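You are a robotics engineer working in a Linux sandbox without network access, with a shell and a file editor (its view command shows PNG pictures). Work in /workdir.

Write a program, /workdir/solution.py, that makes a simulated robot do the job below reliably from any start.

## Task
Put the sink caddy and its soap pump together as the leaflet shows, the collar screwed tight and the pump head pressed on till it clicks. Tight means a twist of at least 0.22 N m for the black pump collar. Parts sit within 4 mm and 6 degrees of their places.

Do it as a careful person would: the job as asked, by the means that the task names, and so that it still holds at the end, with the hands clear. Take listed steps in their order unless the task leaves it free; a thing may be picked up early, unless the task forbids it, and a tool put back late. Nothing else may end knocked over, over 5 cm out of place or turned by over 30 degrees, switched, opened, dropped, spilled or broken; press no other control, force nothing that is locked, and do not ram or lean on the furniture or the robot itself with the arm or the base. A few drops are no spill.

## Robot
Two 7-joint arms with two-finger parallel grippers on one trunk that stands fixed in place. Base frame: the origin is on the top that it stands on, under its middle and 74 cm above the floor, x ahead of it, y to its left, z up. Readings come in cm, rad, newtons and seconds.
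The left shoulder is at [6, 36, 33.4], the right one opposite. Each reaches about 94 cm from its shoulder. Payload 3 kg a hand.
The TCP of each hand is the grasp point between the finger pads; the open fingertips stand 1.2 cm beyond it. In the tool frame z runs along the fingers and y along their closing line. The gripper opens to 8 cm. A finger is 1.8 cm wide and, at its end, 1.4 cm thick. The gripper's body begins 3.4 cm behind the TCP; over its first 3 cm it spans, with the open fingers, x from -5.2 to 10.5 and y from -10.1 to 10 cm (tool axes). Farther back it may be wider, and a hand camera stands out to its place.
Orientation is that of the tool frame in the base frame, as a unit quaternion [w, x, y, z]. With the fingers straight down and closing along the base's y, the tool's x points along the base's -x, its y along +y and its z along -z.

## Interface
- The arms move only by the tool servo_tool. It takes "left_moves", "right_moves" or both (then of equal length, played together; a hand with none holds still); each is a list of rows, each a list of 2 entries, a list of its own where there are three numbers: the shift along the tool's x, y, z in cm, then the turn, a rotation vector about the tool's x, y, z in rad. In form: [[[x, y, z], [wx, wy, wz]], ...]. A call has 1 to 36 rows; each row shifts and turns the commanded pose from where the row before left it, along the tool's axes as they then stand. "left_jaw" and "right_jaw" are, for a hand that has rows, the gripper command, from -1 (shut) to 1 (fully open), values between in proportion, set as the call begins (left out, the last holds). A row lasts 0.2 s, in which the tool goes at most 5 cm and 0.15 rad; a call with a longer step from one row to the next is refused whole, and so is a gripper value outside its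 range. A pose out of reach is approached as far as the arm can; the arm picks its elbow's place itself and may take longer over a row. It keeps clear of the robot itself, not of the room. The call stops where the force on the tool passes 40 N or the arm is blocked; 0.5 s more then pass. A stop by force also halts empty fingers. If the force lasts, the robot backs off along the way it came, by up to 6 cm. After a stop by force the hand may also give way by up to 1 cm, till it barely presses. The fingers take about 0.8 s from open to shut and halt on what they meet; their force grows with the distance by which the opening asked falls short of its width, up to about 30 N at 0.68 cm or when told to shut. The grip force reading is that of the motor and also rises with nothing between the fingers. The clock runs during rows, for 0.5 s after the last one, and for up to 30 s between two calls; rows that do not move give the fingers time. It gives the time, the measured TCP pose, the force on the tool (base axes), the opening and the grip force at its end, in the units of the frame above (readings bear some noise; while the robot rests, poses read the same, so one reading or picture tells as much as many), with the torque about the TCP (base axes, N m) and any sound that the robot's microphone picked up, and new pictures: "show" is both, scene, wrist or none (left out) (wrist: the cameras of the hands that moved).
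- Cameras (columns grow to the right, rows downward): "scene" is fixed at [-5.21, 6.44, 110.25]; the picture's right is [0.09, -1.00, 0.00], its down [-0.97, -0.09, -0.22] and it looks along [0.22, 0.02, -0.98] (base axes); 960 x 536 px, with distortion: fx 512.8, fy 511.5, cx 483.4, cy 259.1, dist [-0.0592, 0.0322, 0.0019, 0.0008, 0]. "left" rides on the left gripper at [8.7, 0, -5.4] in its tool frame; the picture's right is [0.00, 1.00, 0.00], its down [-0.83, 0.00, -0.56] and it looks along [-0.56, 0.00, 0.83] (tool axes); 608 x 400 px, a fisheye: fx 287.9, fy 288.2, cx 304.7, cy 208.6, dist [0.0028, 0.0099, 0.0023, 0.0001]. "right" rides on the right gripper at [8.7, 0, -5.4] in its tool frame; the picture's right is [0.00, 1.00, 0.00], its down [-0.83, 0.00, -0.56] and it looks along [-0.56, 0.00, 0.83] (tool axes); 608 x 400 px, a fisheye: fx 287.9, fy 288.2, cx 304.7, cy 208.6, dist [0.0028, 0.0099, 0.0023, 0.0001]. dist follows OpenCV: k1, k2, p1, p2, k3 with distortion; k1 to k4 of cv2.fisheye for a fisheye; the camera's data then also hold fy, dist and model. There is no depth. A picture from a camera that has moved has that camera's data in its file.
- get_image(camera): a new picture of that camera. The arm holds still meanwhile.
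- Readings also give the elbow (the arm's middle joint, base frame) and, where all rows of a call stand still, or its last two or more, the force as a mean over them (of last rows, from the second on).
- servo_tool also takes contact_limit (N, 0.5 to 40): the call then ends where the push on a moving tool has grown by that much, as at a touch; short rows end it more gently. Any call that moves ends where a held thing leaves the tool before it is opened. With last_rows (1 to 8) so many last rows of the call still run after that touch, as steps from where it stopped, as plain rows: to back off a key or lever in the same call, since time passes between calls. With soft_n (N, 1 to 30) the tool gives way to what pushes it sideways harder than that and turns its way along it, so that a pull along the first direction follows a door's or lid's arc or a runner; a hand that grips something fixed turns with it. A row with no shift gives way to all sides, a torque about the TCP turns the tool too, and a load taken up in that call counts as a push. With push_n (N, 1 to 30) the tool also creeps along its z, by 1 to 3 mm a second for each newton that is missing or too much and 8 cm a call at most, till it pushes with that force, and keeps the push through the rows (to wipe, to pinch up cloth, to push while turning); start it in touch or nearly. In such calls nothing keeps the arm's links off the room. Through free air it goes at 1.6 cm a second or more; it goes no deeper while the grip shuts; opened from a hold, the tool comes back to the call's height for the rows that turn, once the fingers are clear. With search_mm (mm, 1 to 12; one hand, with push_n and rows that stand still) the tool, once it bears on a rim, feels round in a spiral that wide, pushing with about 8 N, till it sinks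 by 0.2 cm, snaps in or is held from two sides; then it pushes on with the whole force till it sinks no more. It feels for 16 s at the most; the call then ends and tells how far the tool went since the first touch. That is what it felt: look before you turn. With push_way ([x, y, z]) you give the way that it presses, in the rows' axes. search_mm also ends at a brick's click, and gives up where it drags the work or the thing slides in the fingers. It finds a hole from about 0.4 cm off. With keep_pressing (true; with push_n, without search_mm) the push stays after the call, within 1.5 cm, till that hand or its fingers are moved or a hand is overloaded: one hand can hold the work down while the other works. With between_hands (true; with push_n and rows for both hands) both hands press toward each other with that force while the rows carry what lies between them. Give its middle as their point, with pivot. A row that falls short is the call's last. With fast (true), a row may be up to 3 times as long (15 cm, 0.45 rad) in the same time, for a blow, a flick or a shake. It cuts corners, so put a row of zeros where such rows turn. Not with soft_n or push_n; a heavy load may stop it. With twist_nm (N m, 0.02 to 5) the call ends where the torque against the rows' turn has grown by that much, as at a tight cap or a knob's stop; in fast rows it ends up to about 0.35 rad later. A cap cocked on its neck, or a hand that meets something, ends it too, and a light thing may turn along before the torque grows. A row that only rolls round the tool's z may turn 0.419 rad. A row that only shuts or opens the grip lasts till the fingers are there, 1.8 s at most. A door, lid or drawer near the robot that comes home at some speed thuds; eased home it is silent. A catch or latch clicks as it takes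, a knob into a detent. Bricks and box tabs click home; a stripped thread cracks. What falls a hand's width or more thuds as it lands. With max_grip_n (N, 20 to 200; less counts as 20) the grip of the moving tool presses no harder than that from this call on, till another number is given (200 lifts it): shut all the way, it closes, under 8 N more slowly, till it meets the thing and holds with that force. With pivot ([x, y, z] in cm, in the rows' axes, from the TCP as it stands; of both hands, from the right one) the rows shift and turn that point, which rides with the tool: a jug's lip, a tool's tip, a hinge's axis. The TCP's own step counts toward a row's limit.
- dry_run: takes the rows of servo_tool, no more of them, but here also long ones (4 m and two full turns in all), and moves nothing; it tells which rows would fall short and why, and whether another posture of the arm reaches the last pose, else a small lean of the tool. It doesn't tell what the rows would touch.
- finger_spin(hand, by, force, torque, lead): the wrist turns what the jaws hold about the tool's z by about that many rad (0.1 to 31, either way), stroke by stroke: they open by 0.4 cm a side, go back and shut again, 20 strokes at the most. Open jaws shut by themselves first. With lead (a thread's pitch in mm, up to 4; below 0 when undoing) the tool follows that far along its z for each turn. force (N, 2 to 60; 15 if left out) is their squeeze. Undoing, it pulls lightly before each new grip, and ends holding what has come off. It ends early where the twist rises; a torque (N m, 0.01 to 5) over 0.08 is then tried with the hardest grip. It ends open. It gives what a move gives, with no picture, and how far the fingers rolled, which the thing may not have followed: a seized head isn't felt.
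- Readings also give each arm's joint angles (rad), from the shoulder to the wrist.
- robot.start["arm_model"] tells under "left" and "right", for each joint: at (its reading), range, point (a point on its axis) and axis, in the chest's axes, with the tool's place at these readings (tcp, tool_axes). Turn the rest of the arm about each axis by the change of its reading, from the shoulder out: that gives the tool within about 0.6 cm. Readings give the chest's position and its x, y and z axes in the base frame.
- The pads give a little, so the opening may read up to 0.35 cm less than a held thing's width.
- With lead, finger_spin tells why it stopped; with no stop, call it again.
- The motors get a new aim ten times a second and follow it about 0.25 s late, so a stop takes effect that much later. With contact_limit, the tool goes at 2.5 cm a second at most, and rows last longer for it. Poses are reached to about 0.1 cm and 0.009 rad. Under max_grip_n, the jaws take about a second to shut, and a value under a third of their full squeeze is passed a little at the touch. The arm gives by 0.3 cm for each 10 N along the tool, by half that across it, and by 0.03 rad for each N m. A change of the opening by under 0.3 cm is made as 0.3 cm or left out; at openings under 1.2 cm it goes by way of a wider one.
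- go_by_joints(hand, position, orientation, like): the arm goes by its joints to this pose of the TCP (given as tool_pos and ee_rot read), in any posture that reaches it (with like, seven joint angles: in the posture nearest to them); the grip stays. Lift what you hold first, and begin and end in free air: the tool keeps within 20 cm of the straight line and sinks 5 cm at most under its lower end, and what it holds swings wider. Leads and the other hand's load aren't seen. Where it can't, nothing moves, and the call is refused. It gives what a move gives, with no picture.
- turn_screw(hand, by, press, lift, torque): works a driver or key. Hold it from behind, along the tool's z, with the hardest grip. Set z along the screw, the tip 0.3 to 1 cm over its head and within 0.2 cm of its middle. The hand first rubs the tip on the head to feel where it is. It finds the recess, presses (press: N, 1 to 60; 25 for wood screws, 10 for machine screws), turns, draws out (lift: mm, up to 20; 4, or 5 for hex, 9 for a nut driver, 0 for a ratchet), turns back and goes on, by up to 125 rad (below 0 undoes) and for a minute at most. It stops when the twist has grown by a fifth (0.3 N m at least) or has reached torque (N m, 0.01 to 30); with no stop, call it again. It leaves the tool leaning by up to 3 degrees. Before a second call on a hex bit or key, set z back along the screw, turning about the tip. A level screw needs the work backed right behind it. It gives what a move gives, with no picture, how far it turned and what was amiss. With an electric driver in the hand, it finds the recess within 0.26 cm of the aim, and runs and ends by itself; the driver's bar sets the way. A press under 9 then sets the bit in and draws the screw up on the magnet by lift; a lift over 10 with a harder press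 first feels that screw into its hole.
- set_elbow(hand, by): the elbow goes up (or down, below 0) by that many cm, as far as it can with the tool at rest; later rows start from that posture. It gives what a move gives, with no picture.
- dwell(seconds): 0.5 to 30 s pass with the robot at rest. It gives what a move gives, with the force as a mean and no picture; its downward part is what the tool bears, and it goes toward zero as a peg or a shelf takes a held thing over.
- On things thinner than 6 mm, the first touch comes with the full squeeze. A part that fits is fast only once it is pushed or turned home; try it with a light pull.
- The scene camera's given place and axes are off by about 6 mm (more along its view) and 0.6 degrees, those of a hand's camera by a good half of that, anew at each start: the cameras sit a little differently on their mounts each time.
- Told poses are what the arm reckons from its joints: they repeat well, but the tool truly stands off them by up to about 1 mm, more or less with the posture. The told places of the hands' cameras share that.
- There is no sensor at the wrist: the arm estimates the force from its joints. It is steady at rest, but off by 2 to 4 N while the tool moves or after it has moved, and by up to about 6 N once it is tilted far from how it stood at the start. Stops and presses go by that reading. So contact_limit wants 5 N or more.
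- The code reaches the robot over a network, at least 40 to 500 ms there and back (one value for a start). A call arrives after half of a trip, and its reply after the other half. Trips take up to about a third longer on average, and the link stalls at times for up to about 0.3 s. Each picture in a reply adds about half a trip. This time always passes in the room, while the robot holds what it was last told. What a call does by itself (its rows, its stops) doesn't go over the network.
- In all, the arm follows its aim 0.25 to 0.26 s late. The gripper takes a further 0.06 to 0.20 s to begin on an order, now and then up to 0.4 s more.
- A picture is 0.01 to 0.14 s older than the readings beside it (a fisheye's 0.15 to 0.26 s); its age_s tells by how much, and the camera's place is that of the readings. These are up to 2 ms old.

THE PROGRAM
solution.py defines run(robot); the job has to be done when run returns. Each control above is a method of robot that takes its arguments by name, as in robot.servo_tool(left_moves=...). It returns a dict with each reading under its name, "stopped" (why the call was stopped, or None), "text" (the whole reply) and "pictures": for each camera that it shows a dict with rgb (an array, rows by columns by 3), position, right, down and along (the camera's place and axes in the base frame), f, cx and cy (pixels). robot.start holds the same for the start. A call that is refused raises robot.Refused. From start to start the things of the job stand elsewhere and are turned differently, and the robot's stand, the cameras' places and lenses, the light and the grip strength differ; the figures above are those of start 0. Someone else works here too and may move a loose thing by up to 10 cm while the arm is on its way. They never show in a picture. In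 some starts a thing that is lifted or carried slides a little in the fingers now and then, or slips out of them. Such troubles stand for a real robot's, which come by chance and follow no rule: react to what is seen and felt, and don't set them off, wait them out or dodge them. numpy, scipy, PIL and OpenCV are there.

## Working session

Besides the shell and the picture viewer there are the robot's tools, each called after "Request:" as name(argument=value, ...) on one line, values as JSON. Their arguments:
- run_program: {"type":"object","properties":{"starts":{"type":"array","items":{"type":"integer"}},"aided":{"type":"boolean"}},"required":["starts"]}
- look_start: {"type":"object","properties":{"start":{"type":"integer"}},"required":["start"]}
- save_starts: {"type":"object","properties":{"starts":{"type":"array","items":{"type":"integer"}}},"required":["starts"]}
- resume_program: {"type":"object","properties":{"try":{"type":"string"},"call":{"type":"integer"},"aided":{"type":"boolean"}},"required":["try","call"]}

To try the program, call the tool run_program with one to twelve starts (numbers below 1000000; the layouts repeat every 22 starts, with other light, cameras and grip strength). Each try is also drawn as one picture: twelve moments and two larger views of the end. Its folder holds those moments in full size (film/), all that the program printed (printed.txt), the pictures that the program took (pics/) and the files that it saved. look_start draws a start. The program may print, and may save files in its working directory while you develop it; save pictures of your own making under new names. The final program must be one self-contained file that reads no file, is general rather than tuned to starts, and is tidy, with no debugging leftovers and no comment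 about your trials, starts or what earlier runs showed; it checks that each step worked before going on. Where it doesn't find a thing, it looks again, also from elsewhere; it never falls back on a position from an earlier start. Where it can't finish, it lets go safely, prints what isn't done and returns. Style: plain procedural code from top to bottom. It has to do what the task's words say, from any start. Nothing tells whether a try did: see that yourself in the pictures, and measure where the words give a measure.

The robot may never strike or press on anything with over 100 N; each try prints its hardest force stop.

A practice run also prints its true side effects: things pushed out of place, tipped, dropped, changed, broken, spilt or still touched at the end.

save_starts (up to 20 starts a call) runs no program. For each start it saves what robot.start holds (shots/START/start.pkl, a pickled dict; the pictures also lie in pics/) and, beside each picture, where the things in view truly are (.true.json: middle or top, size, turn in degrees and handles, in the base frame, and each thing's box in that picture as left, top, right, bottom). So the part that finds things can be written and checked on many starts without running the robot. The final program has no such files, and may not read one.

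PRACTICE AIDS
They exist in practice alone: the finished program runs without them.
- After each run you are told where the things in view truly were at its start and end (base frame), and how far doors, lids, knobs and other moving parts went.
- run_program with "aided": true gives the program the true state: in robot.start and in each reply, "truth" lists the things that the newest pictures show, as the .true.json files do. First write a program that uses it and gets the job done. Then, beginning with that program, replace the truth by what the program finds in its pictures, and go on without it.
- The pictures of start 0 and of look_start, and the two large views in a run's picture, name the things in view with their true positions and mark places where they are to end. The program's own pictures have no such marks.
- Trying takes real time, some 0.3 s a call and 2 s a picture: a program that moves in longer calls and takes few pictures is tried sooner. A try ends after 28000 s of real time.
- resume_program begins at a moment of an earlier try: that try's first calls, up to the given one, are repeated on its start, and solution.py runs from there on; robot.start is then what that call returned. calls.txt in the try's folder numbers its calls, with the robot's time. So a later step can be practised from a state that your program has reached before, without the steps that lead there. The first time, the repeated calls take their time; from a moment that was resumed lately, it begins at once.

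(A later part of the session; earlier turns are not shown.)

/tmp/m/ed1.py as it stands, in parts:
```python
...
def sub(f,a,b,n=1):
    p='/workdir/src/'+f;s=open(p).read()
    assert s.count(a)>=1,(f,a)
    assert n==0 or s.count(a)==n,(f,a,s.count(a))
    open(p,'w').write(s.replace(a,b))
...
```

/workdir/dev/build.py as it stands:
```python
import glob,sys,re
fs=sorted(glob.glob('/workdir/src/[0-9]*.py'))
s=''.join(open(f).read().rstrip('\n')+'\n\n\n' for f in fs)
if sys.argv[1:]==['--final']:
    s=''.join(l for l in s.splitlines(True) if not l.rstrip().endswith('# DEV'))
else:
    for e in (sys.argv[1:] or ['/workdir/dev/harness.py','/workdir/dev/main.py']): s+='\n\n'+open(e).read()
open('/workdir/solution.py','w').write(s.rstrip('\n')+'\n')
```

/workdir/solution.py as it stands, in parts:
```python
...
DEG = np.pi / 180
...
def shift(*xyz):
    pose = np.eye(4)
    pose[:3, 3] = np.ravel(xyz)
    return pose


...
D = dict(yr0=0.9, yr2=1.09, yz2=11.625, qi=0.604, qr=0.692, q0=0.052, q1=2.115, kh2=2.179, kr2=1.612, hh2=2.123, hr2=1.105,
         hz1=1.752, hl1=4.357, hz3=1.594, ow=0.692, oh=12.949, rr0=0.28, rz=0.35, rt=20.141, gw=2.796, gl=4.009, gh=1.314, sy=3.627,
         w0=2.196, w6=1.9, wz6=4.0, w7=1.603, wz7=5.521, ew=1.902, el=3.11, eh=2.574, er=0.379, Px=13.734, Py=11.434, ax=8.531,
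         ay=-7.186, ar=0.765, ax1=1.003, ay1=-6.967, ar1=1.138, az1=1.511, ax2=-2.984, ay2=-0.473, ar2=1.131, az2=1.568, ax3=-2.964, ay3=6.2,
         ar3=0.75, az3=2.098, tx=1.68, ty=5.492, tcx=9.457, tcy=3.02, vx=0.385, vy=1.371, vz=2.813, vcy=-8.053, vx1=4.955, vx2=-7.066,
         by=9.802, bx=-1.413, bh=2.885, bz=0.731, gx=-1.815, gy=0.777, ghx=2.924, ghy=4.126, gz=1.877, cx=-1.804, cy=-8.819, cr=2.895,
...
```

```bash
cd /workdir; cat src/90_steps*
```

```text
# ---------------------------------------------------------------- the steps

def tighten_collar(collar):
    """Screw the collar down till the twist rises; one that binds before it is down is undone a little first."""
    for attempt in range(4):
        place = place_of('collar')
        lowest = place[2, 3] + 2.65
        spot = [*collar.pose[:2, 3] * 0.5 + place[:2, 3] * 0.5, max(collar.pose[2, 3] + 2.3, lowest)]
        hand = come_down(plan_touch(np.array([[shift(spot) @ fingers_down(yaw * DEG)] for yaw in range(0, 360, 30)]), 5.5, 'collar'))
        park(OTHER[hand])
        tight = False
        for by in [-3.0] * (attempt > 0 and collar.pose[2, 3] > place[2, 3] + 0.35) + [6.3] * 6:
            take_in(world.robot.finger_spin(hand=hand, by=by, force=20, torque=0.3, lead=3.0 * np.sign(by)))
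            world.aims[hand] = tool_now(hand)
            note('spin', tool_now(hand)[:3, 3], gap_now(hand), dev_text())  # DEV
            tight = by > 0 and 'rose to the torque' in world.reply['text']
            if tight:
                break
            if tool_now(hand)[2, 3] < lowest:
                servo(hand, [shift(Z * (lowest - tool_now(hand)[2, 3])) @ tool_now(hand)])
        set_jaws(hand, 6)
        glide(hand, [shift(Z * BACK_OFF) @ tool_now(hand)])
        offset, angle = fit_at_place(collar)
        if tight and abs(offset[2]) < 0.3 and angle < 6 * DEG:
            return
        if np.linalg.norm(offset) > 2:
            break
    raise Trouble('the collar does not go tight')


def finish_head(head):
    """Press the head till it has clicked, and turn its spout to the front."""
    for _ in range(5):
        offset, _ = misfit(head)
        twist = turn_of(place_of('head') @ inverse(head.pose))[2]
        spot = moved(place_of('head'), Z * offset[2])
        if 'snap' not in world.heard and offset[2] > 0.15:
            hand = come_down(plan_touch(np.array([[shift(spot + Z * 4.1) @ fingers_down(yaw * DEG)] for yaw in range(0, 360, 45)]), 0, 'head'))
            servo(hand, [shift(-Z * 2.2) @ world.aims[hand]], 0.1, contact_limit=28)
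            note('pressed', world.reply['stopped'], force_now(hand), world.heard)  # DEV
        elif abs(twist) > 2.7 * DEG:
            yaw = turn_of(head.pose)[2]
            hand = come_down(plan_touch(np.array([[shift(spot + Z * 1.8) @ fingers_down(yaw + side)] for side in (0, np.pi)]), 4.2, 'head'))
            set_jaws(hand, 0)
            servo(hand, [turn_about(spot, Z * twist) @ world.aims[hand]], still=2)
            set_jaws(hand, 4.2)
        else:
            return
        glide(hand, [shift(Z * BACK_OFF) @ tool_now(hand)])
        if np.linalg.norm(fit_at_place(head)[0]) > 1.3:
            break
    raise Trouble('the head does not sit right')


def went_through(rail, gate):
    """Feed the rail's tip through a post's hole; if it pushes the post along instead, it is drawn back."""
    seat, post, observer = seat_of('rail'), world.things[gate.targets[0]], OTHER[rail.hand]
    before = world.aims[rail.hand]
    free = slide(rail, seat, gate.depth - 1.5)
    view, fits = take_view(observer), []
    for push in (0, 0.5, 1.0, 1.5):
        pushed = variant(post, pose=shift(seat.way * push) @ post.pose)
        hole = moved(pushed.pose, Z * D['oz'])
        adjust([pushed], [view], [loosen([pushed], 'pose', hole, [0.1, 0.15, 0.02, 0.02, 0.02, 0.002])], (3, 2, 1.5))
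        fits.append((edge_support(pushed, [view])[0], (moved(pushed.pose, Z * D['oz']) - moved(post.pose, Z * D['oz'])) @ seat.way))
    dev_fit('through', [post], [view], None, np.array(fits).ravel())  # DEV
    if free and max(fits)[1] < 0.8:
        return True
    servo(rail.hand, [shift(-seat.way * 0.6) @ before], 0.3)
    follow_base(glance(observer, middle_of(world.things['base']), from_bearing(0, 60), distances=(22, 28), ignore=['base']))
    return False


def set_in(thing):
    """Take the held thing to its seat and let it go there."""
    hand, name = thing.hand, thing.name
    postures = bring(thing, seat_of)
    for gate in gates_of(name):
        for attempt in range(3):
            line_up(thing, seat_of, gate, postures)
            seat = seat_of(name)
            earlies = np.arange(0, seat.early + 0.01, 0.1)
            tools = [shift(-seat.way * early) @ onto(thing, seat.pose) for early in earlies]
            room = np.min([hand_room(tools, gap, around(hand)) for gap in (thing.width, min(8, thing.width + 1))], axis=0)
            early = earlies[np.argmax(np.minimum(room, 0.08))]
            world.heard = ''
            if went_through(thing, gate) if name == 'rail' else slide(thing, seat, 0.8 if name == 'head' else early):
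                break
        else:
            servo(hand, [shift(-seat.way * (seat.depth + 2)) @ onto(thing, seat.pose)], 0.5)
            thing.awkward = name in world.doubts
            world.doubts.append(name)
            raise Trouble(f'the {name} does not go in')
    if name == 'rail':
        for depth in (-POST_PLAY, -0.15):
            slide(thing, seat, depth)
        for post in seat.on:
            world.things[post].pose = matched(world.things[post], place_of(post))
    if name == 'head':
        servo(hand, [shift(-Z * 0.55) @ onto(thing, seat.pose)], 0.08, contact_limit=22)
        note('pressed', world.reply['stopped'], force_now(hand), world.heard, pose_of(thing)[:3, 3] - seat.pose[:3, 3])  # DEV
        servo(hand, [onto(thing, seat.pose) if 'snap' in world.heard else tool_now(hand)], 0.2)
    let_go(thing)


def room_at(spots, tree):
    """How far these spots are from the tree's points, the walls and the robot."""
    feet = [[-1, 0]] + [world.arms[hand].point[0, :2] for hand in HANDS]
    return np.min([tree.query(spots)[0], wall_room(spots) - 8, (cdist(spots[:, :2], feet) - [9, 14, 14]).min(axis=1)], axis=0)


def free_patches(thing):
    """Two places near the front of the base where the table has room for the thing."""
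    spots = world.origin + square(36, 2)
    spots = spots[on_table(spots)]
    worth = np.minimum(room_at(spots + Z * 0.5, obstacles([thing.name])), thing.shape.radius + 7)
    worth -= 0.15 * np.linalg.norm(spots - world.origin + X * 14, axis=1)
    first = spots[worth.argmax()]
    return first, spots[np.argmax(worth - 100 * (np.linalg.norm(spots - first, axis=1) < 12))]


def spare_seats(thing):
    """Seats on the free table, for each way in which the thing can rest."""
    for spot in free_patches(thing):
        for lying, count in ways_to_rest(thing):
            for yaw in (0, 90, 45, 135, 180, 270)[:(1, 6, 4, 4, 1)[count]]:
                pose = shift(spot) @ turn(Z * yaw * DEG) @ lying @ shift(-thing.shape.weight)
                yield make_seat(shift(Z * 0.1) @ settle(thing, pose), 0, early=0.4)


def put_down(thing):
    """Lower the held thing onto the free table, however it sits in the fingers, and let it go."""
    hand = thing.hand
    tools = np.array([shift(spot + Z * 1.5) @ fingers_down(yaw * DEG) for spot in free_patches(thing) for yaw in range(0, 360, 45)])
    chains = np.stack([shift(Z * (2 * thing.shape.radius + 2)) @ tools, tools], axis=1)
    way = best_chain(hand, chains, np.where(hand_room(tools, 8, around(hand)) > 0.1, 0.0, np.inf), around(hand))
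    if not np.isfinite(way.cost):
        raise Trouble(f'there is no room to put the {thing.name} down')
    make_way(hand, way.joints)
    travel(hand, way.chain[0], way.joints[0])
    servo(hand, [way.chain[1]], 0.3, contact_limit=7)
    thing.belief = 0.0
    let_go(thing)


def plan_ahead(thing, without=None):
    """A plan to take the thing to its seat once all that comes before it is built, and another thing is out of the way."""
    things = world.things
    world.things = {name: other for name, other in things.items() if name != without}
    for name in ORDER[:ORDER.index(thing.name)]:
        if name not in world.built:
            world.things[name] = variant(things[name], hand=None, pose=place_of(name))
    try:
        return plan_move(thing, seat_of(thing.name), setting_hands(thing.name), 1)
    finally:
        world.things = things


def set_aside(thing):
    """Set the thing down on the table, so that it can be taken from there to its seat; False if there is no way to."""
    for seat in islice((seat for seat in spare_seats(thing) if plan_ahead(variant(thing, hand=None, pose=seat.pose))), 6):
        if thing.hand:
            chains, costs = place_options(thing, grip_of(thing), seat, make_scene([thing.name]))
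            plan = np.isfinite(best_chain(thing.hand, chains, costs, around(thing.hand)).cost)
        else:
            plan = plan_move(thing, seat, hands_for(middle_of(thing)), 2, spare=True)
        if plan:
            note('aside', thing.name, seat.pose[:3, 3], seat.pose[:3, 2])  # DEV
            if not thing.hand:
                pick(thing, plan)
            bring(thing, lambda _: seat)
            servo(thing.hand, [onto(thing, seat.pose)], 0.3, contact_limit=7)
            thing.belief = 0.0
            let_go(thing)
            return True
    return False


def clear_moves(thing, lift, lengths, yaws):
    """Level moves, in 16 stages, that the thing can make untouched when raised by lift, and how it then rests; the roomiest first."""
    scene, middle = make_scene([thing.name]), middle_of(thing)
    steps = np.array([turn(Z * bearing * DEG)[:3, 0] * far for bearing in range(0, 360, 20) for far in lengths])
    room = np.minimum(room_at(middle + steps, scene.others), thing.shape.radius + 7) - 0.1 * np.linalg.norm(steps, axis=1)
    for yaw, step in product(yaws, steps[np.argsort(-room)[:30]]):
        moves = np.array([shift(step * part) @ turn_about(middle, Z * yaw * DEG * part) for part in np.linspace(0, 1, 17)])
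        path = np.array([moved(move @ thing.pose, thing.rough.cloud) for move in moves]) + Z * lift
        free = scene.all.query(path, distance_upper_bound=0.5)[0].min(axis=1)
        if free[1:].min() >= min(0.35, free[0]) and on_table(path[-1]).all():
            yield moves, variant(thing, pose=settle(thing, moves[-1] @ thing.pose))


def drag(thing):
    """Take the thing by any grip and move it, barely lifted, to where it can be taken to its seat; False if there is no way to."""
    holds = reachable_grips(thing)
    ways = ((moves, there, plan_drag(thing, holds, moves)) for moves, there in clear_moves(thing, DRAG_LIFT, (6, 10, 14, 18), (0, 45, -45))
            if holds and np.ptp(ground(moved(there.pose, thing.rough.cloud))) == 0)
    for moves, there, plan in islice((way for way in ways if way[2]), 10):
        if plan_ahead(there):
            note('drag', thing.name, middle_of(there) - middle_of(thing), plan.hand, plan.cost, plan.pick.joints[1], plan.pick.joints[-2], there.pose)  # DEV
            pick(thing, plan)
            servo(plan.hand, shift(Z * DRAG_LIFT) @ moves[4::4] @ plan.pick.chain[1], 1.0, contact_limit=9)
            drop = (settle(thing, pose_of(thing)) - pose_of(thing))[2, 3] + 0.1
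            servo(plan.hand, [shift(Z * drop) @ world.aims[plan.hand]], 0.3, contact_limit=7)
            thing.belief = 0.0
            let_go(thing)
            return True
    return False


def shove(thing, enough):
    """Push the thing along to where it has more room, and where enough holds for it; False if there is no way to."""
    heights = moved(thing.pose, thing.rough.cloud)[:, 2]
    heights = heights.min() + 0.4, min(heights.min() + 1.1, heights.max() - 0.4)
    for moves, there in clear_moves(thing, 0.45, (4, 8, 12), [0]):
        step = moves[-1, :3, 3]
        if enough(there) and push(thing, moves[-1] @ thing.pose, unit(step), np.linalg.norm(step) + 0.5, *heights):
            thing.belief = 0.0
            return True
    return False


def ease(thing):
    """Make the thing easier to take, by the gentlest means that will do; but first look at it from near."""
    if not thing.checked:
        find(thing.name)
        return
    tree = cKDTree(moved(thing.pose, thing.rough.cloud))
    apart = {name: tree.query(middle_of(world.things[name]))[0] for name in ORDER[ORDER.index(thing.name) + 1:]}
    neighbours = [name for name in sorted(apart, key=apart.get) if apart[name] < 11]
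    if not (any(plan_ahead(thing, name) and set_aside(located(name)) for name in neighbours)
            or (HOLDS[thing.kind][0] <= 2 and drag(thing)) or set_aside(thing) or shove(thing, plan_ahead) or shove(thing, bool)
            or any(set_aside(located(name)) for name in neighbours)):
        thing.belief = 0.0
        raise Trouble(f'there is no way to grip the {thing.name}')


def located(name):
    return find(name) if world.things[name].belief < 0.25 else world.things[name]


def advance(thing):
    """Take the thing to its seat or, if that can't be done in one go, to where it is easier to take."""
    if not thing.hand:
        thing = located(thing.name)
        plan = plan_move(thing, seat_of(thing.name), setting_hands(thing.name))
        note('plan', thing.name, plan and (plan.hand, round(plan.cost, 1), plan.grip.pose[:3, 3], plan.grip.pose[:3, 2], plan.pick.joints[0]))  # DEV
        if plan is None:
            return ease(thing)
        pick(thing, plan)
    if thing.belief > 0 and not thing.awkward:
        set_in(thing)
    elif thing.belief == 0 or not set_aside(thing):
        put_down(thing)


def free_up(name):
    """While the base is bare, move a thing off that could not be taken from beside it later; True if there is no need to."""
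    offset = np.abs(moved(inverse(world.things['base'].pose), middle_of(world.things[name])))[:2] - [D['Bx'], D['By']]
    if offset.max() > 9 or plan_ahead(located(name)):
        return True
    ease(world.things[name])
    return False


def install(name):
    """Take the thing a step further; True once it is seen to be in its place, and fast there."""
    thing = world.things[name]
    if not in_place(thing):
        advance(thing)
        return False
    if name == 'collar':
        tighten_collar(thing)
    if name == 'head':
        finish_head(thing)
    return True


def persist(work, name, tries):
    """Repeat the work on the thing till it is done, and go on after every trouble; False if it never is."""
    troubles = 0
    for _ in range(tries):
        try:
            for thing in [thing for hand in HANDS for thing in held_by(hand) if work is not install or thing.name != name]:
                put_down(thing)
            if troubles >= 3 and not world.things[name].hand:
                troubles = 0
                check_stock(name)
            if work(name):
                return True
        except (Trouble, ValueError, LookupError, world.robot.Refused) as trouble:
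            print(f'{name}: {trouble}'[:90])
            note('TROUBLE', name, trouble, '' if isinstance(trouble, Trouble) else traceback.format_exc())  # DEV
            troubles += 1
            recover()
    return False


def build():
    if not world.built:  # DEV
        dev_mark('free')  # DEV
    for name in ORDER[1:]:
        if world.built:  # DEV
            break  # DEV
        persist(free_up, name, 5)
    for name in ORDER:
        if name in world.built:  # DEV
            continue  # DEV
        dev_mark(name)  # DEV
        if not persist(install, name, 16):
            raise Trouble(f'the {name} does not get into its place')
        if name in PUMP[1:-1]:
            world.things[name].pose = matched(world.things[name], place_of(name))
        world.built.append(name)


def clear_hands():
    """Set down whatever is still held, and take both hands away from the work."""
    for hand in sorted(HANDS, key=lambda hand: (bool(held_by(hand)), tool_now(hand)[2, 3])):
        for _ in range(4):
            try:
                for thing in held_by(hand):
                    put_down(thing)
                park(hand)
            except Trouble:
                recover()


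def run(robot):
    wake(robot)
    try:
        take_stock()
        build()
        print('The caddy and its pump are put together.')
    except Trouble as trouble:
        print(f"Giving up, as {trouble}. Not done: {', '.join(name for name in ORDER if name not in world.built)}.")
    clear_hands()
```

```bash
cd /workdir; cat src/85_places*
```

```text
# ---------------------------------------------------------------- where the leaflet wants the things

# For each thing: what it rests on and where, in the base's axes; how far above that it is let go, how deep it has then
# gone in, and how much sooner it may be let go.
PLACES = {
    'bottle': ('base', (D['bx'], D['by'], 0.63), 0, 1.77, 0.4),
    'barrel': ('bottle', (0, 0, 1.0), 0, 10.6, 0.8),
    'ball': ('barrel', (0, 0, 7.0), 4.8, 0, 0.4),
    'spring': ('barrel', (0, 0, 8.4), 2.3, 1.1, 0.8),
    'plunger': ('barrel', (0, 0, 10.6), 0, 1.2, 0.6),
    'collar': ('barrel', (0, 0, 9.4), 0.9, 4.6, 0.2),
    'head': ('collar', (0, 0, 4.35), 0, 1.15, 0),
    'post 1': ('base', (D['sx'], D['sy1'], 0.4), 0, 2.0, 0.4),
    'post 2': ('base', (D['sx'], D['sy2'], 0.4), 0, 2.0, 0.4),
    'cup': ('base', (D['cx'], D['cy'], 1.1), 0, 1.3, 0.4),
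    'grid': ('base', (D['gx'], D['gy'], 1.86), 0, 0.5, 0.2),
    'stone': ('base', (D['gx'], D['gy'], 3.2), 0, 0.5, 0.2),
    'brush': ('cup', (0, 0, 0.4), 0, 3.6, 0.6)}
RAIL_IN = 18.37
POST_PLAY = 0.65
LAY_ROLL = 33 * DEG


def place_of(name):
    """The pose in which the thing is to end."""
    things = world.things
    if name == 'rail':
        far, near = (moved(things[post].pose, Z * D['oz']) for post in ('post 1', 'post 2'))
        return shift(near + unit(far - near) * (RAIL_IN - D['ow'])) @ turn(turn_between(Z, near - far))
    parent, offset = PLACES[name][:2]
    pose = things['base'].pose.copy()
    pose[:3, 3] = things[parent].pose[:3, 3] + pose[:3, :3] @ offset
    return pose


def seat_of(name):
    """Where and how the thing is let go.

    The rail leaves no room for an upright hand, so grid and stone are laid in aslant; the grid lands on the rims of its
    pocket that a finger can push it in from."""
    place = place_of(name)
    if name == 'rail':
        return make_seat(place, RAIL_IN, ['post 1', 'post 2'], -place[:3, 2])
    parent, _, lift, depth, early = PLACES[name]
    if name in ('grid', 'stone'):
        half, back, right, up = (D['gw'], 0.65, 0.15, 0.6) if name == 'grid' else (D['ew'], -0.55, 0, -0.1)
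        place = place @ shift(-half - back, -right, up) @ turn(-Y * LAY_ROLL) @ shift(half, 0, 0)
    return make_seat(shift(Z * lift) @ place, depth, [parent, 'grid'] if name in CADDY else [parent, *PUMP], early=early)


def setting_hands(name):
    """The hands that may set the thing in, the better one first; the rail's has to leave room for the other's camera."""
    return HANDS if name in PUMP else ('right',) if name == 'rail' else HANDS[::-1]


def gates_of(name):
    """The narrow places on the way in: how far from the seat, which height of the thing enters what, and the slack there."""
    if name == 'rail':
        return [Record(depth=depth, height=0, targets=[post], slack=0.15)
                for depth, post in ((RAIL_IN, 'post 2'), (RAIL_IN - D['sy1'] + D['sy2'], 'post 1'))]
    parent, _, _, depth, _ = PLACES[name]
    height = D['tz'] if name == 'barrel' else 0
    targets = [other for other in world.built if other in PUMP and other not in ('ball', 'spring')] if name in PUMP[1:] else [parent]
    return [Record(depth=depth - height, height=height, targets=targets, slack=0.25 if name in ('grid', 'stone', 'brush') else 0.12)]


def misfit(thing):
    """How far the thing's middle is from its place, in the base's axes, and by what angle it is turned from it."""
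    place = place_of(thing.name)
    offset = (middle_of(thing) - moved(place, thing.shape.middle)) @ world.things['base'].pose[:3, :3]
    return offset, np.linalg.norm(turn_of(matched(thing, place) @ inverse(pose_of(thing))))


def views_of(point, ignore, content):
    """A view of the point by each hand, from where it is if that will do."""
    views = []
    for hand in sorted(HANDS, key=lambda hand: np.linalg.norm(tool_now(hand)[:3, 3] - point)):
        views += glance(hand, point, from_afresh(views, point), ignore=ignore, content=content)
    return views


def likely_poses(thing, views):
    """Where the thing may have come to rest after it was let go; first of all, at its place."""
    place, (ahead, left) = matched(thing, place_of(thing.name)), world.things['base'].pose[:3, :2].T
    if thing.name == 'grid':
        return [place] + [settle(thing, shift(Z - ahead * back - left * 0.3) @ place) for back in (0, 0.4, 0.8, 1.2, 1.6)]
    if thing.name == 'stone':
        return [place, best_shift(variant(thing, pose=place), views, 1.4) @ place]
    shifts = {'collar': [Z * 0.45, Z * 0.9], 'head': [Z * 0.8], 'rail': [-left * far for far in (0.4, 0.8, 1.3)]}
    return [place] + [shift(offset) @ place for offset in shifts.get(thing.name, [])]


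def end_support(thing, views, way, beyond):
    """How well the views bear out the part of the thing that lies beyond this mark along the way."""
    part = thing.shape.edges[:, 0] @ way > beyond
    return edge_support(variant(thing, shape=variant(thing.shape, edges=thing.shape.edges[part], sharp=thing.shape.sharp[part])), views)[0]


def find_spout(head, views):
    """The head's round body tells nothing of its turn, so its spout is looked for on all sides."""
    angles = np.arange(-90, 91, 2) * DEG
    scores = [end_support(variant(head, pose=head.pose @ turn(Z * angle)), views, -X, 1.6) for angle in angles]
    head.pose = head.pose @ turn(Z * angles[np.argmax(scores * (1 - 0.2 * np.abs(angles)))])
    adjust([head], views, [loosen_thing(head, [0.05, 0.05, 0.05, 0.02, 0.02, 0.03])], (2, 1.5))
    note('spout', max(scores), angles[np.argmax(scores)] / DEG, turn_of(head.pose)[2] / DEG)  # DEV


def fit_at_place(thing):
    """Look at the thing with both hands' cameras and fit it at its place, or as it was let go; returns its misfit.

    Only its knob tells how far the rail is in, and only its top tells the barrel from the bottle's neck."""
    name = thing.name
    top = moved(place_of(name), thing.shape.middle * [1, 1, 1.8])
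    views = views_of(top, [name, *seat_of(name).on], 3 if name == 'head' else 6)
    follow_base(views)
    prepare(thing, views)
    fits, lean = [], min(0.05, 0.15 / thing.shape.radius)
    for thing.pose in likely_poses(thing, views) + [thing.pose]:
        adjust([thing], views, [loosen_thing(thing, [0.2, 0.2, 0.2, lean, lean, 0.06])] + nudges(views, STEADY), (5, 3, 2, 1.5))
        fits.append(((end_support(thing, views, Z, D['rl'] - 0.1) if name == 'rail' else belief(thing, views)) * (0.92 if fits else 1), thing.pose))
    thing.pose = max(fits, key=lambda entry: entry[0])[1]
    if name == 'head':
        find_spout(thing, views)
    thing.belief = min(belief(thing, views), end_support(thing, views, Z, D['fz1'] + 0.2) - 0.08 if name == 'barrel' else 1)
    dev_fit('after', [thing], views, top, thing.belief, np.array([fit[0] for fit in fits]), *misfit(thing))  # DEV
    return misfit(thing) if thing.belief > 0.25 else (np.full(3, np.inf), np.inf)


def shows_in_bore(view, name):
    """Seen from straight above, the ball lights up the barrel's dark floor, and the spring gilds its wall."""
    barrel = world.things['barrel']
    adjust([barrel], [view], nudges([view], UNSURE), (6, 4, 2), moved(barrel.pose, Z * D['yz']))
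    circle = np.array([turn(Z * angle * DEG)[:3, 0] for angle in range(0, 360, 15)])
    image = colour_map(view, 'gold') if name == 'spring' else np.float32(view.image).mean(axis=2)
    middle, floor, wall, coil = (sample(image, project(view, moved(barrel.pose, circle * radius + Z * height)))
                                 for radius, height in ((0.15, 7.7), (0.35, 7.7), (0.73, 10), (0.63, 10.4)))
    dev_fit('bore', [barrel], [view], moved(barrel.pose, Z * D['yz']), name, float(coil.mean()), float(np.percentile([middle, floor], 25) / (np.median(wall) + 1e-6)), world.heard, size=1.6)  # DEV
    return coil.mean() > 0.2 if name == 'spring' else np.percentile([middle, floor], 25) > 0.5 * np.median(wall)


def in_bore(thing):
    """Whether the ball or the spring is deep in the barrel; if no camera can look into it, no fall may have been heard."""
    mouth, looked = moved(world.things['barrel'].pose, Z * D['yz']), False
    thing.pose, thing.belief = place_of(thing.name), 0.0
    for hand in sorted(HANDS, key=lambda hand: np.linalg.norm(tool_now(hand)[:3, 3] - mouth)):
        for view in glance(hand, mouth, lambda rays: 300 * angle_between(rays, -Z) ** 2, distances=(13, 15), ignore=PUMP, content=0):
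            if angle_between(mouth - camera_pose(view)[:3, 3], -Z) < 0.12:
                looked = True
                if shows_in_bore(view, thing.name):
                    return True
        park(hand)
    return not looked and 'thud' not in world.heard


def push_home(thing, offset, angle, first):
    """Push the rail, the grid or the stone the last of the way to its place; False if it needs no push, or none can be given."""
    place, (ahead, left, _) = matched(thing, place_of(thing.name)), world.things['base'].pose[:3, :3].T
    if np.abs(offset[:2]).max() > 2.5 or abs(offset[2]) > 1 or angle > 0.3:
        return False
    if thing.name == 'rail':
        way = left * -np.sign(offset[1])
        return not -0.2 < offset[1] < 0.27 and push(thing, shift(way * 0.2) @ place, way, 1.1 + abs(offset[1]), place[2, 3] - 0.7)
    if thing.name == 'grid':
        if not (first or offset[0] < -0.2 or offset[2] > 0.15 or angle > 2.5 * DEG) or offset[1] > 0.6:
            return False
        pushed = push(thing, shift(left * offset[1] + ahead * 0.3) @ place, ahead, max(-offset[0], 1.5) + 0.8, BASE_TOP + 0.35)
        return push(thing, shift(left * 0.35) @ place, left, max(-offset[1], 0.3) + 0.95, BASE_TOP + 0.35) or pushed
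    twist, axis = turn_of(place @ inverse(thing.pose))[2], int(abs(offset[1]) > abs(offset[0]))
    if abs(twist) > 3 * DEG and abs(offset[axis]) < 0.3:
        end = 2.3 * np.sign(twist)
        return push(thing, turn_about(middle_of(thing) + left * end, Z * twist) @ thing.pose, ahead, 1.4, place[2, 3] + 0.6, off=-end)
    way = (ahead, left)[axis] * -np.sign(offset[axis])
    goal, heights = shift(way * (abs(offset[axis]) + 0.1)) @ thing.pose, place[2, 3] + np.array([0.6, 1.3, 1.9])
    return abs(offset[axis]) > 0.22 and push(thing, goal, way, abs(offset[axis]) + 0.8, *heights)


def in_place(thing):
    """Whether the thing is seen to sit in its place; the collar need not be screwed down yet, nor the head pressed on."""
    if thing.hand or np.linalg.norm(misfit(thing)[0][:2]) > 3:
        return False
    if thing.name in ('ball', 'spring'):
        return in_bore(thing)
    offset, angle = fit_at_place(thing)
    for again in range(4 if thing.name in ('rail', 'grid', 'stone') else 0):
        if not push_home(thing, offset, angle, not again):
            break
        offset, angle = fit_at_place(thing)
    if thing.name == 'rail':
        return np.linalg.norm(offset) < 1.5
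    if thing.name == 'collar':
        return np.linalg.norm(offset[:2]) < 0.4 and -0.3 < offset[2] < 1.9 and angle < 10 * DEG
    if thing.name == 'head':
        return np.linalg.norm(moved(inverse(place_of('head')), thing.pose[:3, 3])[:2]) < 0.45 and -0.4 < offset[2] < 1.1
    sunk, straight = (0.2, 3.5 * DEG) if thing.name == 'grid' else (0.35, 5.5 * DEG)
    return np.linalg.norm(offset[:2]) < (0.4 if thing.name == 'stone' else 0.45) and abs(offset[2]) < sunk and angle < straight
```

```bash
cd /workdir; for d in runs/025_* runs/024_* runs/023_*; do [ -f $d/log.txt ] && { echo $d; grep -a "after.*stone" $d/log.txt | cut -c1-260; }; done; cat dev/lg.sh
```

```text
runs/025_start120
[519 t1130 r2209] after stone [32.15 11.62  4.4 ] s0.68 lean[-0.2   0.17] 0.63 [0.63 0.57 0.27] [-0.04 -0.04  0.04] 0.01 TRUE stone=[32.1, 11.6, 4.5] y90.0 t0
runs/025_start122
[489 t1065 r2150] after stone [31.76  1.64  4.5 ] s0.68 lean[ 0.03 -0.14] 0.65 [0.66 0.61 0.31] [-0.28  0.04  0.06] 0.07 TRUE stone=[31.9, 1.6, 4.5] y86.0 t0
[496 t1084 r2184] after stone [32.1   1.68  4.49] s0.71 lean[0.05 0.02] 0.69 [0.71 0.66 0.66] [-0.07  0.14  0.05] 0.01 TRUE stone=[32.1, 1.7, 4.5] y90.0 t0
runs/025_start123
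[537 t1103 r2236] after stone [32.26 -3.57  4.46] s0.74 lean[-0.3  -0.31] 0.71 [0.71 0.65 0.41] [-0.03 -0.14  0.03] 0.06 TRUE stone=[32.2, -3.5, 4.5] y86.0 t0
[543 t1120 r2266] after stone [32.61 -3.43  4.46] s0.80 lean[-0.23 -0.05] 0.78 [0.77 0.71 0.71] [ 0.31 -0.01  0.03] 0.03 TRUE stone=[32.5, -3.4, 4.5] y92.0 t0
runs/025_start126
[514 t1073 r2139] after stone [31.84  1.48  4.43] s0.55 lean[-0.18 -2.55] 0.51 [0.43 0.47 0.18] [-0.32 -0.11 -0.01] 0.04 TRUE stone=[31.8, 1.5, 4.5] y89.0 t0
[522 t1099 r2181] after stone [32.4   1.56  4.48] s0.67 lean[-0.35  0.14] 0.66 [0.66 0.61 0.61] [0.09 0.01 0.05] 0.02 TRUE stone=[32.3, 1.6, 4.5] y91.0 t0
runs/025_start127
[542 t1291 r2379] after stone [31.9  11.58  4.53] s0.69 lean[0.13 0.16] 0.63 [0.63 0.58 0.14] [-0.29  0.04  0.03] 0.02 TRUE stone=[31.9, 11.6, 4.5] y91.0 t0
[552 t1331 r2439] after stone [32.31 11.6   4.5 ] s0.69 lean[-0.6   0.13] 0.66 [0.66 0.61 0.61] [0.1  0.05 0.  ] 0.01 TRUE stone=[32.3, 11.6, 4.5] y90.0 t0
runs/025_start128
[531 t1184 r2304] after stone [32.04  1.33  4.45] s0.72 lean[-0.09 -0.2 ] 0.7 [0.52 0.64 0.39] [-0.21 -0.28  0.03] 0.05 TRUE stone=[32.0, 1.4, 4.5] y87.0 t0
[539 t1213 r2343] after stone [31.95  1.63  4.46] s0.74 lean[-0.43  0.1 ] 0.73 [0.73 0.67 0.67] [-0.25  0.03  0.04] 0.03 TRUE stone=[31.9, 1.6, 4.5] y88.0 t0
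[547 t1242 r2389] after stone [32.43  1.61  4.44] s0.87 lean[-0.28 -0.23] 0.86 [0.86 0.8  0.79] [ 0.11 -0.01  0.02] 0.01 TRUE stone=[32.3, 1.6, 4.5] y90.0 t0
runs/025_start129
[602 t1316 r2704] after stone [32.07 11.68  4.47] s0.69 lean[-0.07 -0.13] 0.65 [0.65 0.6  0.18] [-0.14 -0.03  0.05] 0.02 TRUE stone=[32.0, 11.6, 4.5] y-91.0 t0
runs/025_start131
[462 t914 r1992] after stone [31.93 11.62  4.52] s0.67 lean[-0.27  0.44] 0.64 [0.65 0.6  0.18] [-0.3   0.02  0.01] 0.01 TRUE stone=[31.9, 11.6, 4.5] y-90.0 t0
[468 t936 r2037] after stone [32.19 11.64  4.51] s0.70 lean[-0.41  0.21] 0.68 [0.67 0.63 0.62] [-0.05  0.02  0.01] 0.01 TRUE stone=[32.2, 11.6, 4.5] y-89.0 t0
runs/023_start116
runs/023_start118
runs/023_start90
[541 t1031 r2134] after stone [31.94 11.56  4.44] s0.70 lean[-0.14  0.01] 0.67 [0.67 0.62 0.22] [-0.17 -0.03  0.04] 0.01 TRUE stone=[32.0, 11.6, 4.5] y-90.0 t0
runs/023_start92
runs/023_start93
[504 t1033 r2043] after stone [31.51 11.76  4.67] s0.56 lean[-0.14  2.09] 0.51 [0.34 0.48 0.2 ] [-0.56  0.24  0.23] 0.05 TRUE stone=[31.5, 11.9, 4.8] y-89.0 t4
[515 t1059 r2079] after stone [32.22 11.81  4.75] s0.61 lean[0.18 3.23] 0.59 [0.52 0.46 0.55] [-0.01  0.22  0.31] 0.05 TRUE stone=[32.1, 11.9, 4.8] y-91.0 t4
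runs/023_start95
[541 t1100 r2140] after stone [32.4   1.67  4.45] s0.69 lean[-0.08 -0.1 ] 0.63 [0.63 0.58 0.19] [0.33 0.16 0.04] 0.0 TRUE stone=[32.5, 1.8, 4.5] y90.0 t0
[545 t1133 r2259] after stone [32.41  1.68  4.45] s0.69 lean[-0.11 -0.02] 0.62 [0.62 0.58 0.57] [0.33 0.17 0.04] 0.0 TRUE stone=[32.5, 1.8, 4.5] y90.0 t0
[549 t1166 r2367] after stone [32.4   1.68  4.45] s0.69 lean[-0.15  0.01] 0.63 [0.63 0.58 0.58] [0.32 0.17 0.05] 0.0 TRUE stone=[32.5, 1.8, 4.5] y90.0 t0
[553 t1200 r2475] after stone [32.4   1.67  4.46] s0.69 lean[-0.23  0.07] 0.63 [0.63 0.58 0.58] [0.32 0.16 0.05] 0.01 TRUE stone=[32.5, 1.8, 4.5] y90.0 t0
[557 t1233 r2584] after stone [32.4   1.68  4.45] s0.69 lean[-0.11 -0.05] 0.63 [0.63 0.58 0.58] [0.32 0.17 0.04] 0.01 TRUE stone=[32.5, 1.8, 4.5] y90.0 t0
[561 t1267 r2692] after stone [32.4   1.68  4.45] s0.68 lean[-0.25  0.07] 0.62 [0.62 0.57 0.57] [0.32 0.17 0.05] 0.01 TRUE stone=[32.5, 1.8, 4.5] y90.0 t0
runs/023_start98
runs/023_start99
#!/bin/bash
# lg.sh DIR [pattern] : compact log
grep -a -E "${2:-.}" /workdir/runs/$1/log.txt | sed -E 's/array|np.float64//g; s/ +/ /g; s/\[ /[/g; s/ \]/]/g; s/ r[0-9]+\]/]/; s/, /,/g' | cut -c1-${3:-230}
```

```bash
cd /workdir; cat src/80_handle*
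```

```text
# ---------------------------------------------------------------- picking up and setting in

def grip_of(thing):
    """How the thing is held now."""
    return Record(pose=inverse(thing.pose), width=thing.width)


def matched(thing, pose):
    """Of the poses in which the thing looks as it does in this one, the one that is turned least from how it is now."""
    now, count = pose_of(thing), HOLDS[thing.kind][0]
    if thing.kind == 'ball':
        return shift(moved(pose, thing.shape.middle) - middle_of(thing)) @ now
    if count <= 4:
        return min(pose @ alike(thing), key=lambda other: np.linalg.norm(turn_of(other @ inverse(now))))
    pose = min(pose @ alike(thing)[::count], key=lambda other: angle_between(other[:3, 2], now[:3, 2]))
    now = turn(turn_between(now[:3, 2], pose[:3, 2])) @ now
    return shift((pose - now)[:3, 3]) @ now


def farthest(thing, one, other):
    """How far the thing's points are apart, at most, in two poses."""
    points = thing.shape.middle[None] if thing.kind == 'ball' else thing.rough.cloud
    return np.linalg.norm(moved(one, points) - moved(other, points), axis=1).max()


def onto(thing, pose):
    """The tool's pose that puts the held thing there."""
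    return matched(thing, pose) @ inverse(thing.pose)


def best_shift(thing, views, reach):
    """The level shift, within reach, that lays the thing's outline best on the views' edges."""
    offsets = square(reach, 0.1)
    scores = stroke_share(thing, views, offsets, with_neighbours([thing])) * (1 - 0.2 * np.linalg.norm(offsets, axis=1) / reach)
    return shift(offsets[scores.argmax()])


def confirm(thing, views):
    """Fit the thing in these views of it; it has to be about where it was thought to be.

    The ball mirrors the bare table, so that its outline may be too faint to improve on what is known."""
    prepare(thing, views)
    before, fits = thing.pose, [(0.3 * (thing.kind == 'ball'), thing.pose)]
    spread = [0.4, 0.4, 0.06, 0.02, 0.02, 0.001 if HOLDS[thing.kind][0] > 4 and abs(thing.pose[2, 2]) > 0.7 else 0.1]
    for thing.pose, reaches, handicap in ((before, (8, 5, 3, 2, 1.5), 0), (best_shift(thing, views, 0.7) @ before, (3, 2, 1.5), 0.1)):
        adjust([thing], views, [loosen_thing(thing, spread)] + nudges(views, STEADY), reaches)
        fits.append((edge_support(thing, views)[0] - handicap, thing.pose))
    thing.pose = max(fits, key=lambda entry: entry[0])[1]
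    if thing.kind == 'post':
        find_hole(thing, views, 25)
    seen = belief(thing, views)
    dev_fit('confirm', [thing], views, None, seen, thing.belief, np.array([fit[0] for fit in fits]))  # DEV
    if seen < (0.12 if thing.kind == 'ball' else np.clip(0.55 * thing.belief, 0.2, 0.38)):
        thing.pose, thing.belief = before, 0.0
        raise Trouble(f'the {thing.name} is not where it was')
    if farthest(thing, thing.pose, before) > 1:
        raise Trouble(f'the {thing.name} lies differently')


def pick(thing, plan):
    """Take the thing as planned and lift it."""
    hand, grip, views = plan.hand, plan.grip, []
    thing.pose = thing.pose @ plan.turn
    make_way(hand, plan.pick.joints)
    set_jaws(hand, max(grip.open, gap_now(hand)))
    travel(hand, plan.pick.chain[0], plan.pick.joints[0])
    set_jaws(hand, grip.open)
    for back in (2.5, 0):
        views.append(take_view(hand))
        confirm(thing, views[-2:])
        glide(hand, [thing.pose @ grip.pose @ shift(-Z * back)], 0.8 if back else 0.4, contact_limit=9)
    set_jaws(hand, 0)
    note('gripped', thing.name, gap_now(hand), grip.width, force_now(hand))  # DEV
    if abs(gap_now(hand) - grip.width + 0.12) > 0.35:
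        set_jaws(hand, grip.open)
        world.troubles.append((hand, world.aims[hand]))
        thing.belief = 0.0
        raise Trouble(f'the {thing.name} was not gripped')
    off = inverse(tool_now(hand)) @ thing.pose @ grip.pose
    thing.pose = shift(off[:3, 3] * [1, 0, 1]) @ turn(turn_of(off) * Y) @ inverse(grip.pose)
    thing.hand, thing.width, thing.taken, thing.awkward = hand, gap_now(hand) + 0.12, thing.pose, False
    lift = plan.pick.chain[2] @ inverse(plan.pick.chain[1])
    glide(hand, [shift(Z * 1.0) @ world.aims[hand], lift @ world.aims[hand]])
    check_held(thing)


def check_held(thing):
    if gap_now(thing.hand) < thing.width - 0.6:
        raise Trouble(f'the {thing.name} slipped out')


def in_hand_spread(thing):
    return [0.1, 0.04, 0.1, 0.015, 0.06, 0.06 if thing.kind == 'head' else 0.015]


def possible_slides(thing, views):
    """Shifts after which the thing is still between the pads, but for those that these views could hardly show."""
    slides = square(1.8, 0.15)[:, [0, 2, 1]]
    points = moved(thing.taken, thing.shape.cloud)
    touching = points[np.abs(points[:, 1]) > thing.width / 2 - 0.15][:, ::2]
    ray = unit(world.lenses[thing.hand][:3, 3])
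    possible = np.abs(slides @ ray) < 1.6 * np.abs(slides @ np.cross(ray, Y)) + (0.8 if len(views) > 1 else 0.05)
    if len(touching):
        possible &= cdist(-slides[:, ::2], touching - [0, 0.2], 'chebyshev').min(axis=1) < 0.8
    return np.vstack([np.zeros(3), slides[possible]])


def fit_in_hand(thing, views, angles):
    """Fit the held thing from the likeliest of its slides and of these turns between the pads."""
    tool, free, slides, tries = tool_now(thing.hand), variant(thing, hand=None), possible_slides(thing, views), []
    prepare(free, views)
    for angle in angles:
        free.pose = tool @ turn(Y * angle) @ thing.taken
        scores = stroke_share(free, views, slides @ tool[:3, :3].T, with_neighbours([free]))
        scores *= (1 - 0.05 * np.linalg.norm(slides, axis=1) - 0.2 * abs(angle))
        tries.append((scores.max(), shift(slides[scores.argmax()]) @ turn(Y * angle) @ thing.taken))
    fits, starts = [], [thing.taken]
    for pose in [thing.pose] + [pose for _, pose in sorted(tries, key=lambda entry: -entry[0])[:2]]:
        if all(farthest(thing, pose, other) > 0.3 for other in starts):
            starts.append(pose)
    for thing.pose in starts:
        adjust([thing], views, [loosen_thing(thing, in_hand_spread(thing))], (5, 3, 2))
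        change = thing.pose @ inverse(thing.taken)
        handicap = 0.07 + 0.03 * np.linalg.norm(change[:3, 3]) + 0.3 * min(0.5, abs(turn_of(change)[1]))
        fits.append((np.mean([edge_support(thing, [view])[0] for view in views]) - handicap * bool(fits), thing.pose))
    thing.pose = max(fits, key=lambda entry: entry[0])[1]
    note('in hand', thing.name, edge_support(thing, views)[0], *[(round(s, 2), moved(p, thing.shape.middle) - moved(thing.taken, thing.shape.middle), round(turn_of(p @ inverse(thing.taken))[1] / DEG)) for s, p in fits])  # DEV
    return edge_support(thing, views)[0]


def find_in_hand(thing, views):
    """Find how the thing sits between the fingers, where it may have slid or turned since it was taken."""
    check_held(thing)
    step = min(0.14, 0.7 / thing.shape.radius)
    support = fit_in_hand(thing, views, [0] if thing.kind == 'ball' else np.arange(-4, 5) * step)
    if support < 0.3 and thing.kind != 'ball':
        support = fit_in_hand(thing, views, np.arange(-1.2, 1.2, step))
    if support < 0.24 and world.doubts.count(thing.name) < 2:
        world.doubts.append(thing.name)
        thing.belief = 0.0
        raise Trouble(f'it is not clear how the {thing.name} is held')


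def bring(thing, seat_of):
    """Carry the held thing to just before its seat; the arm's postures for setting it in are returned."""
    hand = thing.hand
    for there in (False, True):
        view = take_view(hand)
        find_in_hand(thing, [view])
        if there:
            follow_base([view])
        seat = seat_of(thing.name)
        chains, costs = place_options(thing, grip_of(thing), seat, make_scene([thing.name], seat.on))
        costs += 3 * there * np.linalg.norm(turn_of(chains[:, 0] @ inverse(tool_now(hand))), axis=1)
        place = best_chain(hand, chains, costs, around(hand))
        if not np.isfinite(place.cost):
            thing.awkward = True
            raise Trouble(f'the {thing.name} cannot be set in as it is held')
        make_way(hand, place.joints)
        if there and np.abs(place.joints[0] - joints_now(hand)).max() < 0.6 and np.abs(place.chain[0] - tool_now(hand)).max() < 2.5:
            glide(hand, [place.chain[0]], contact_limit=9)
        else:
            travel(hand, place.chain[0], place.joints[0])
    return place.joints


def measure(thing, targets, point, views):
    """Fit the held thing and, round the point, the things that it is to go into; these move as one."""
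    find_in_hand(thing, views)
    lean = {'post': 0.015, 'base': 0.0005}.get(targets[0].kind, 0.002)
    loose = [loosen(targets, 'pose', point, [0.1, 0.1, 0.02, lean, lean, 0.003]),
             *nudges([view for view in views if view.hand != thing.hand], UNSURE)]
    adjust(targets, views, loose, (10, 6), point)
    adjust([thing, *targets], views, loose + [loosen_thing(thing, in_hand_spread(thing))], (4, 3, 2, 1.5), point)
    dev_fit('both', [thing, *targets], views, point)  # DEV


def line_up(thing, seat_of, gate, postures):
    """Hold the thing just before the gate, in line with it as both hands' cameras see it."""
    hand, observer = thing.hand, OTHER[thing.hand]
    seat = seat_of(thing.name)
    glide(hand, [shift(-seat.way * (gate.depth + 1.1)) @ onto(thing, seat.pose)], 0.6, contact_limit=8)
    point = moved(seat.pose, Z * gate.height) - seat.way * gate.depth
    ray = point - (tool_now(hand) @ world.lenses[hand])[:3, 3]
    sides = [(from_front(70), 0.5), (from_front(15), 0.5)] if thing.kind == 'rail' else [(from_aside(ray), 1.8)]
    views = [view for cost_of, content in sides
             for view in glance(observer, point, cost_of, ignore=[thing.name, *seat.on], others=postures, content=content)]
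    for again in range(4):
        measure(thing, [world.things[name] for name in gate.targets], point, [take_view(hand), *views])
        seat = seat_of(thing.name)
        goal = shift(-seat.way * (gate.depth + 0.5)) @ onto(thing, seat.pose)
        miss = moved(goal @ thing.pose, Z * gate.height) - moved(pose_of(thing), Z * gate.height)
        note('miss', thing.name, miss)  # DEV
        glide(hand, [shift(miss) @ world.aims[hand] if again and thing.kind == 'rail' else goal], 0.3, contact_limit=8)
        if np.linalg.norm(np.cross(miss, seat.way)) < gate.slack:
            return
        views = views[:-1] + [take_view(observer)] if views else []


def slide(thing, seat, depth):
    """Move the held thing on till it is depth cm from its seat, feeling for the hole if it meets a rim; False if it sticks.

    A collar that is nearly down may have caught its thread, and would take the bottle along if it were drawn back."""
    hand, laid = thing.hand, thing.kind in ('grid', 'stone')
    ahead = (onto(thing, seat.pose) - world.aims[hand])[:3, 3] @ seat.way - depth
    tool = shift(seat.way * ahead) @ world.aims[hand]
    stop = servo(hand, [tool], 0.15 if ahead < 5 else 0.3, contact_limit=7)
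    short = (tool - tool_now(hand))[:3, 3] @ seat.way
    note('slid', thing.name, stop, 'short', short, force_now(hand), (tool_now(hand) - tool)[:3, 3])  # DEV
    check_held(thing)
    if short > (0.45 if thing.kind == 'collar' else 0.3) and seat.way[2] < -0.9 and not laid:
        servo(hand, [], still=2, push_n=10, search_mm=4, push_way=(seat.way @ tool_now(hand)[:3, :3]).tolist())
        short = (tool - tool_now(hand))[:3, 3] @ seat.way
        note('searched', world.reply['stopped'], 'short', short, force_now(hand), (tool_now(hand) - tool)[:3, 3], dev_text())  # DEV
        check_held(thing)
    return short < (1.0 if thing.kind == 'collar' else 0.7 if laid else 0.3)


def let_go(thing):
    hand = thing.hand
    thing.hand, thing.pose = None, pose_of(thing)
    set_jaws(hand, min(8, thing.width + 1.0))
    glide(hand, [world.aims[hand] @ shift(-Z * 2), world.aims[hand] @ shift(-Z * BACK_OFF)])


def come_down(way):
    """Bring the hand to where its work, as planned by plan_touch, begins."""
    if way is None:
        raise Trouble('no hand gets there')
    make_way(way.hand, way.joints)
    travel(way.hand, way.chain[0], way.joints[0])
    set_jaws(way.hand, way.gap)
    glide(way.hand, [way.chain[1]], 0.6, contact_limit=9)
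    return way.hand


def push(thing, goal, way, far, *heights, off=0.0):
    """Push the thing to the goal with the fingertips; False if no hand gets at it."""
    plans = [plan_push(thing, goal, way, far, heights, gap, off) for gap in (0, 8)]
    plan = min(filter(None, plans), key=lambda plan: plan.cost, default=None)
    if plan:
        hand = come_down(plan)
        thing.pose = goal
        servo(hand, plan.chain[-1:], 0.15, still=2, contact_limit=7)
        note('pushed', thing.name, hand, plan.gap, way, far, plan.chain[-1][:3, 2], world.reply['stopped'], force_now(hand), (tool_now(hand) - plan.chain[-1])[:3, 3])  # DEV
        clear = shift(-way * 0.4) @ world.aims[hand]
        glide(hand, [clear, clear @ shift(-Z * 6)])
    return bool(plan)


def recover():
    """After a trouble: note what has been lost, and draw empty hands back from things."""
    world.floor = world.lowest
    for hand in HANDS:
        servo(hand, [], still=1)
        for thing in held_by(hand):
            if gap_now(hand) < thing.width - 0.6:
                thing.hand, thing.pose, thing.belief = None, pose_of(thing), 0.0
                set_jaws(hand, min(8, thing.width + 1))
                del world.troubles[-1:]
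        ways = [world.aims[hand], world.aims[hand] @ shift(-Z * 5), shift(Z * 5) @ world.aims[hand]]
        room = hand_room(ways, gap_now(hand), around(hand), load_of(hand))
        if not held_by(hand) and room[0] < 2 and room[1:].max() > room[0]:
            servo(hand, [ways[1 if room[1] > room[2] - 1 else 2]], 1.0, contact_limit=12)
```

```bash
cd /workdir; cat > /tmp/m/e1.py <<'EOF'
exec(open('/tmp/m/ed1.py').read())
sub('85_places', "(D['ew'], -0.55, 0, -0.1)", "(D['ew'], -0.55, 0.06, -0.1)")
sub('85_places', "if abs(twist) > 3 * DEG and abs(offset[axis]) < 0.3:", "if abs(twist) > 4 * DEG and abs(offset[axis]) < 0.3:")
sub('85_places', "shift(way * (abs(offset[axis]) + 0.1)) @ thing.pose", "shift(way * abs(offset[axis])) @ thing.pose")
EOF
cat /tmp/m/ed1.py; python /tmp/m/e1.py; python dev/build.py; python -c "import ast;ast.parse(open('solution.py').read())"; wc solution.py; rm -f resume.txt; df -h /workdir | tail -1
```

```text
import re
def sub(f,a,b,n=1):
    p='/workdir/src/'+f;s=open(p).read()
    assert s.count(a)>=1,(f,a)
    assert n==0 or s.count(a)==n,(f,a,s.count(a))
    open(p,'w').write(s.replace(a,b))
def subdef(f,name,new):
    p='/workdir/src/'+f;s=open(p).read()
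    m=re.search(r'^def '+name+r'\(.*?(?=^def |^[A-Z#]|\Z)',s,re.S|re.M);assert m,name
    tail='\n\n\n' if m.end()<len(s) else '\n'
    open(p,'w').write(s[:m.start()]+(new.strip('\n')+tail if new else '')+s[m.end():])
  2733  17821 142911 solution.py
/dev/vda        252G  9.2G   72G  12% /Traceback (most recent call last):
  File "/tmp/m/e1.py", line 2, in <module>
    sub('85_places', "(D['ew'], -0.55, 0, -0.1)", "(D['ew'], -0.55, 0.06, -0.1)")
    ~~~^^^^^^^^^^^^^^^^^^^^^^^^^^^^^^^^^^^^^^^^^^^^^^^^^^^^^^^^^^^^^^^^^^^^^^^^^^
  File "<string>", line 3, in sub
FileNotFoundError: [Errno 2] No such file or directory: '/workdir/src/85_places'
```

```bash
cd /workdir; sed -i "s/'85_places'/'85_places.py'/" /tmp/m/e1.py; python /tmp/m/e1.py && python dev/build.py && python -c "import ast;ast.parse(open('solution.py').read())"; wc solution.py; grep -n "0.06, -0.1" solution.py
```

```text
  2733  17819 142906 solution.py
2109:        half, back, right, up = (D['gw'], 0.65, 0.15, 0.6) if name == 'grid' else (D['ew'], -0.55, 0.06, -0.1)
```

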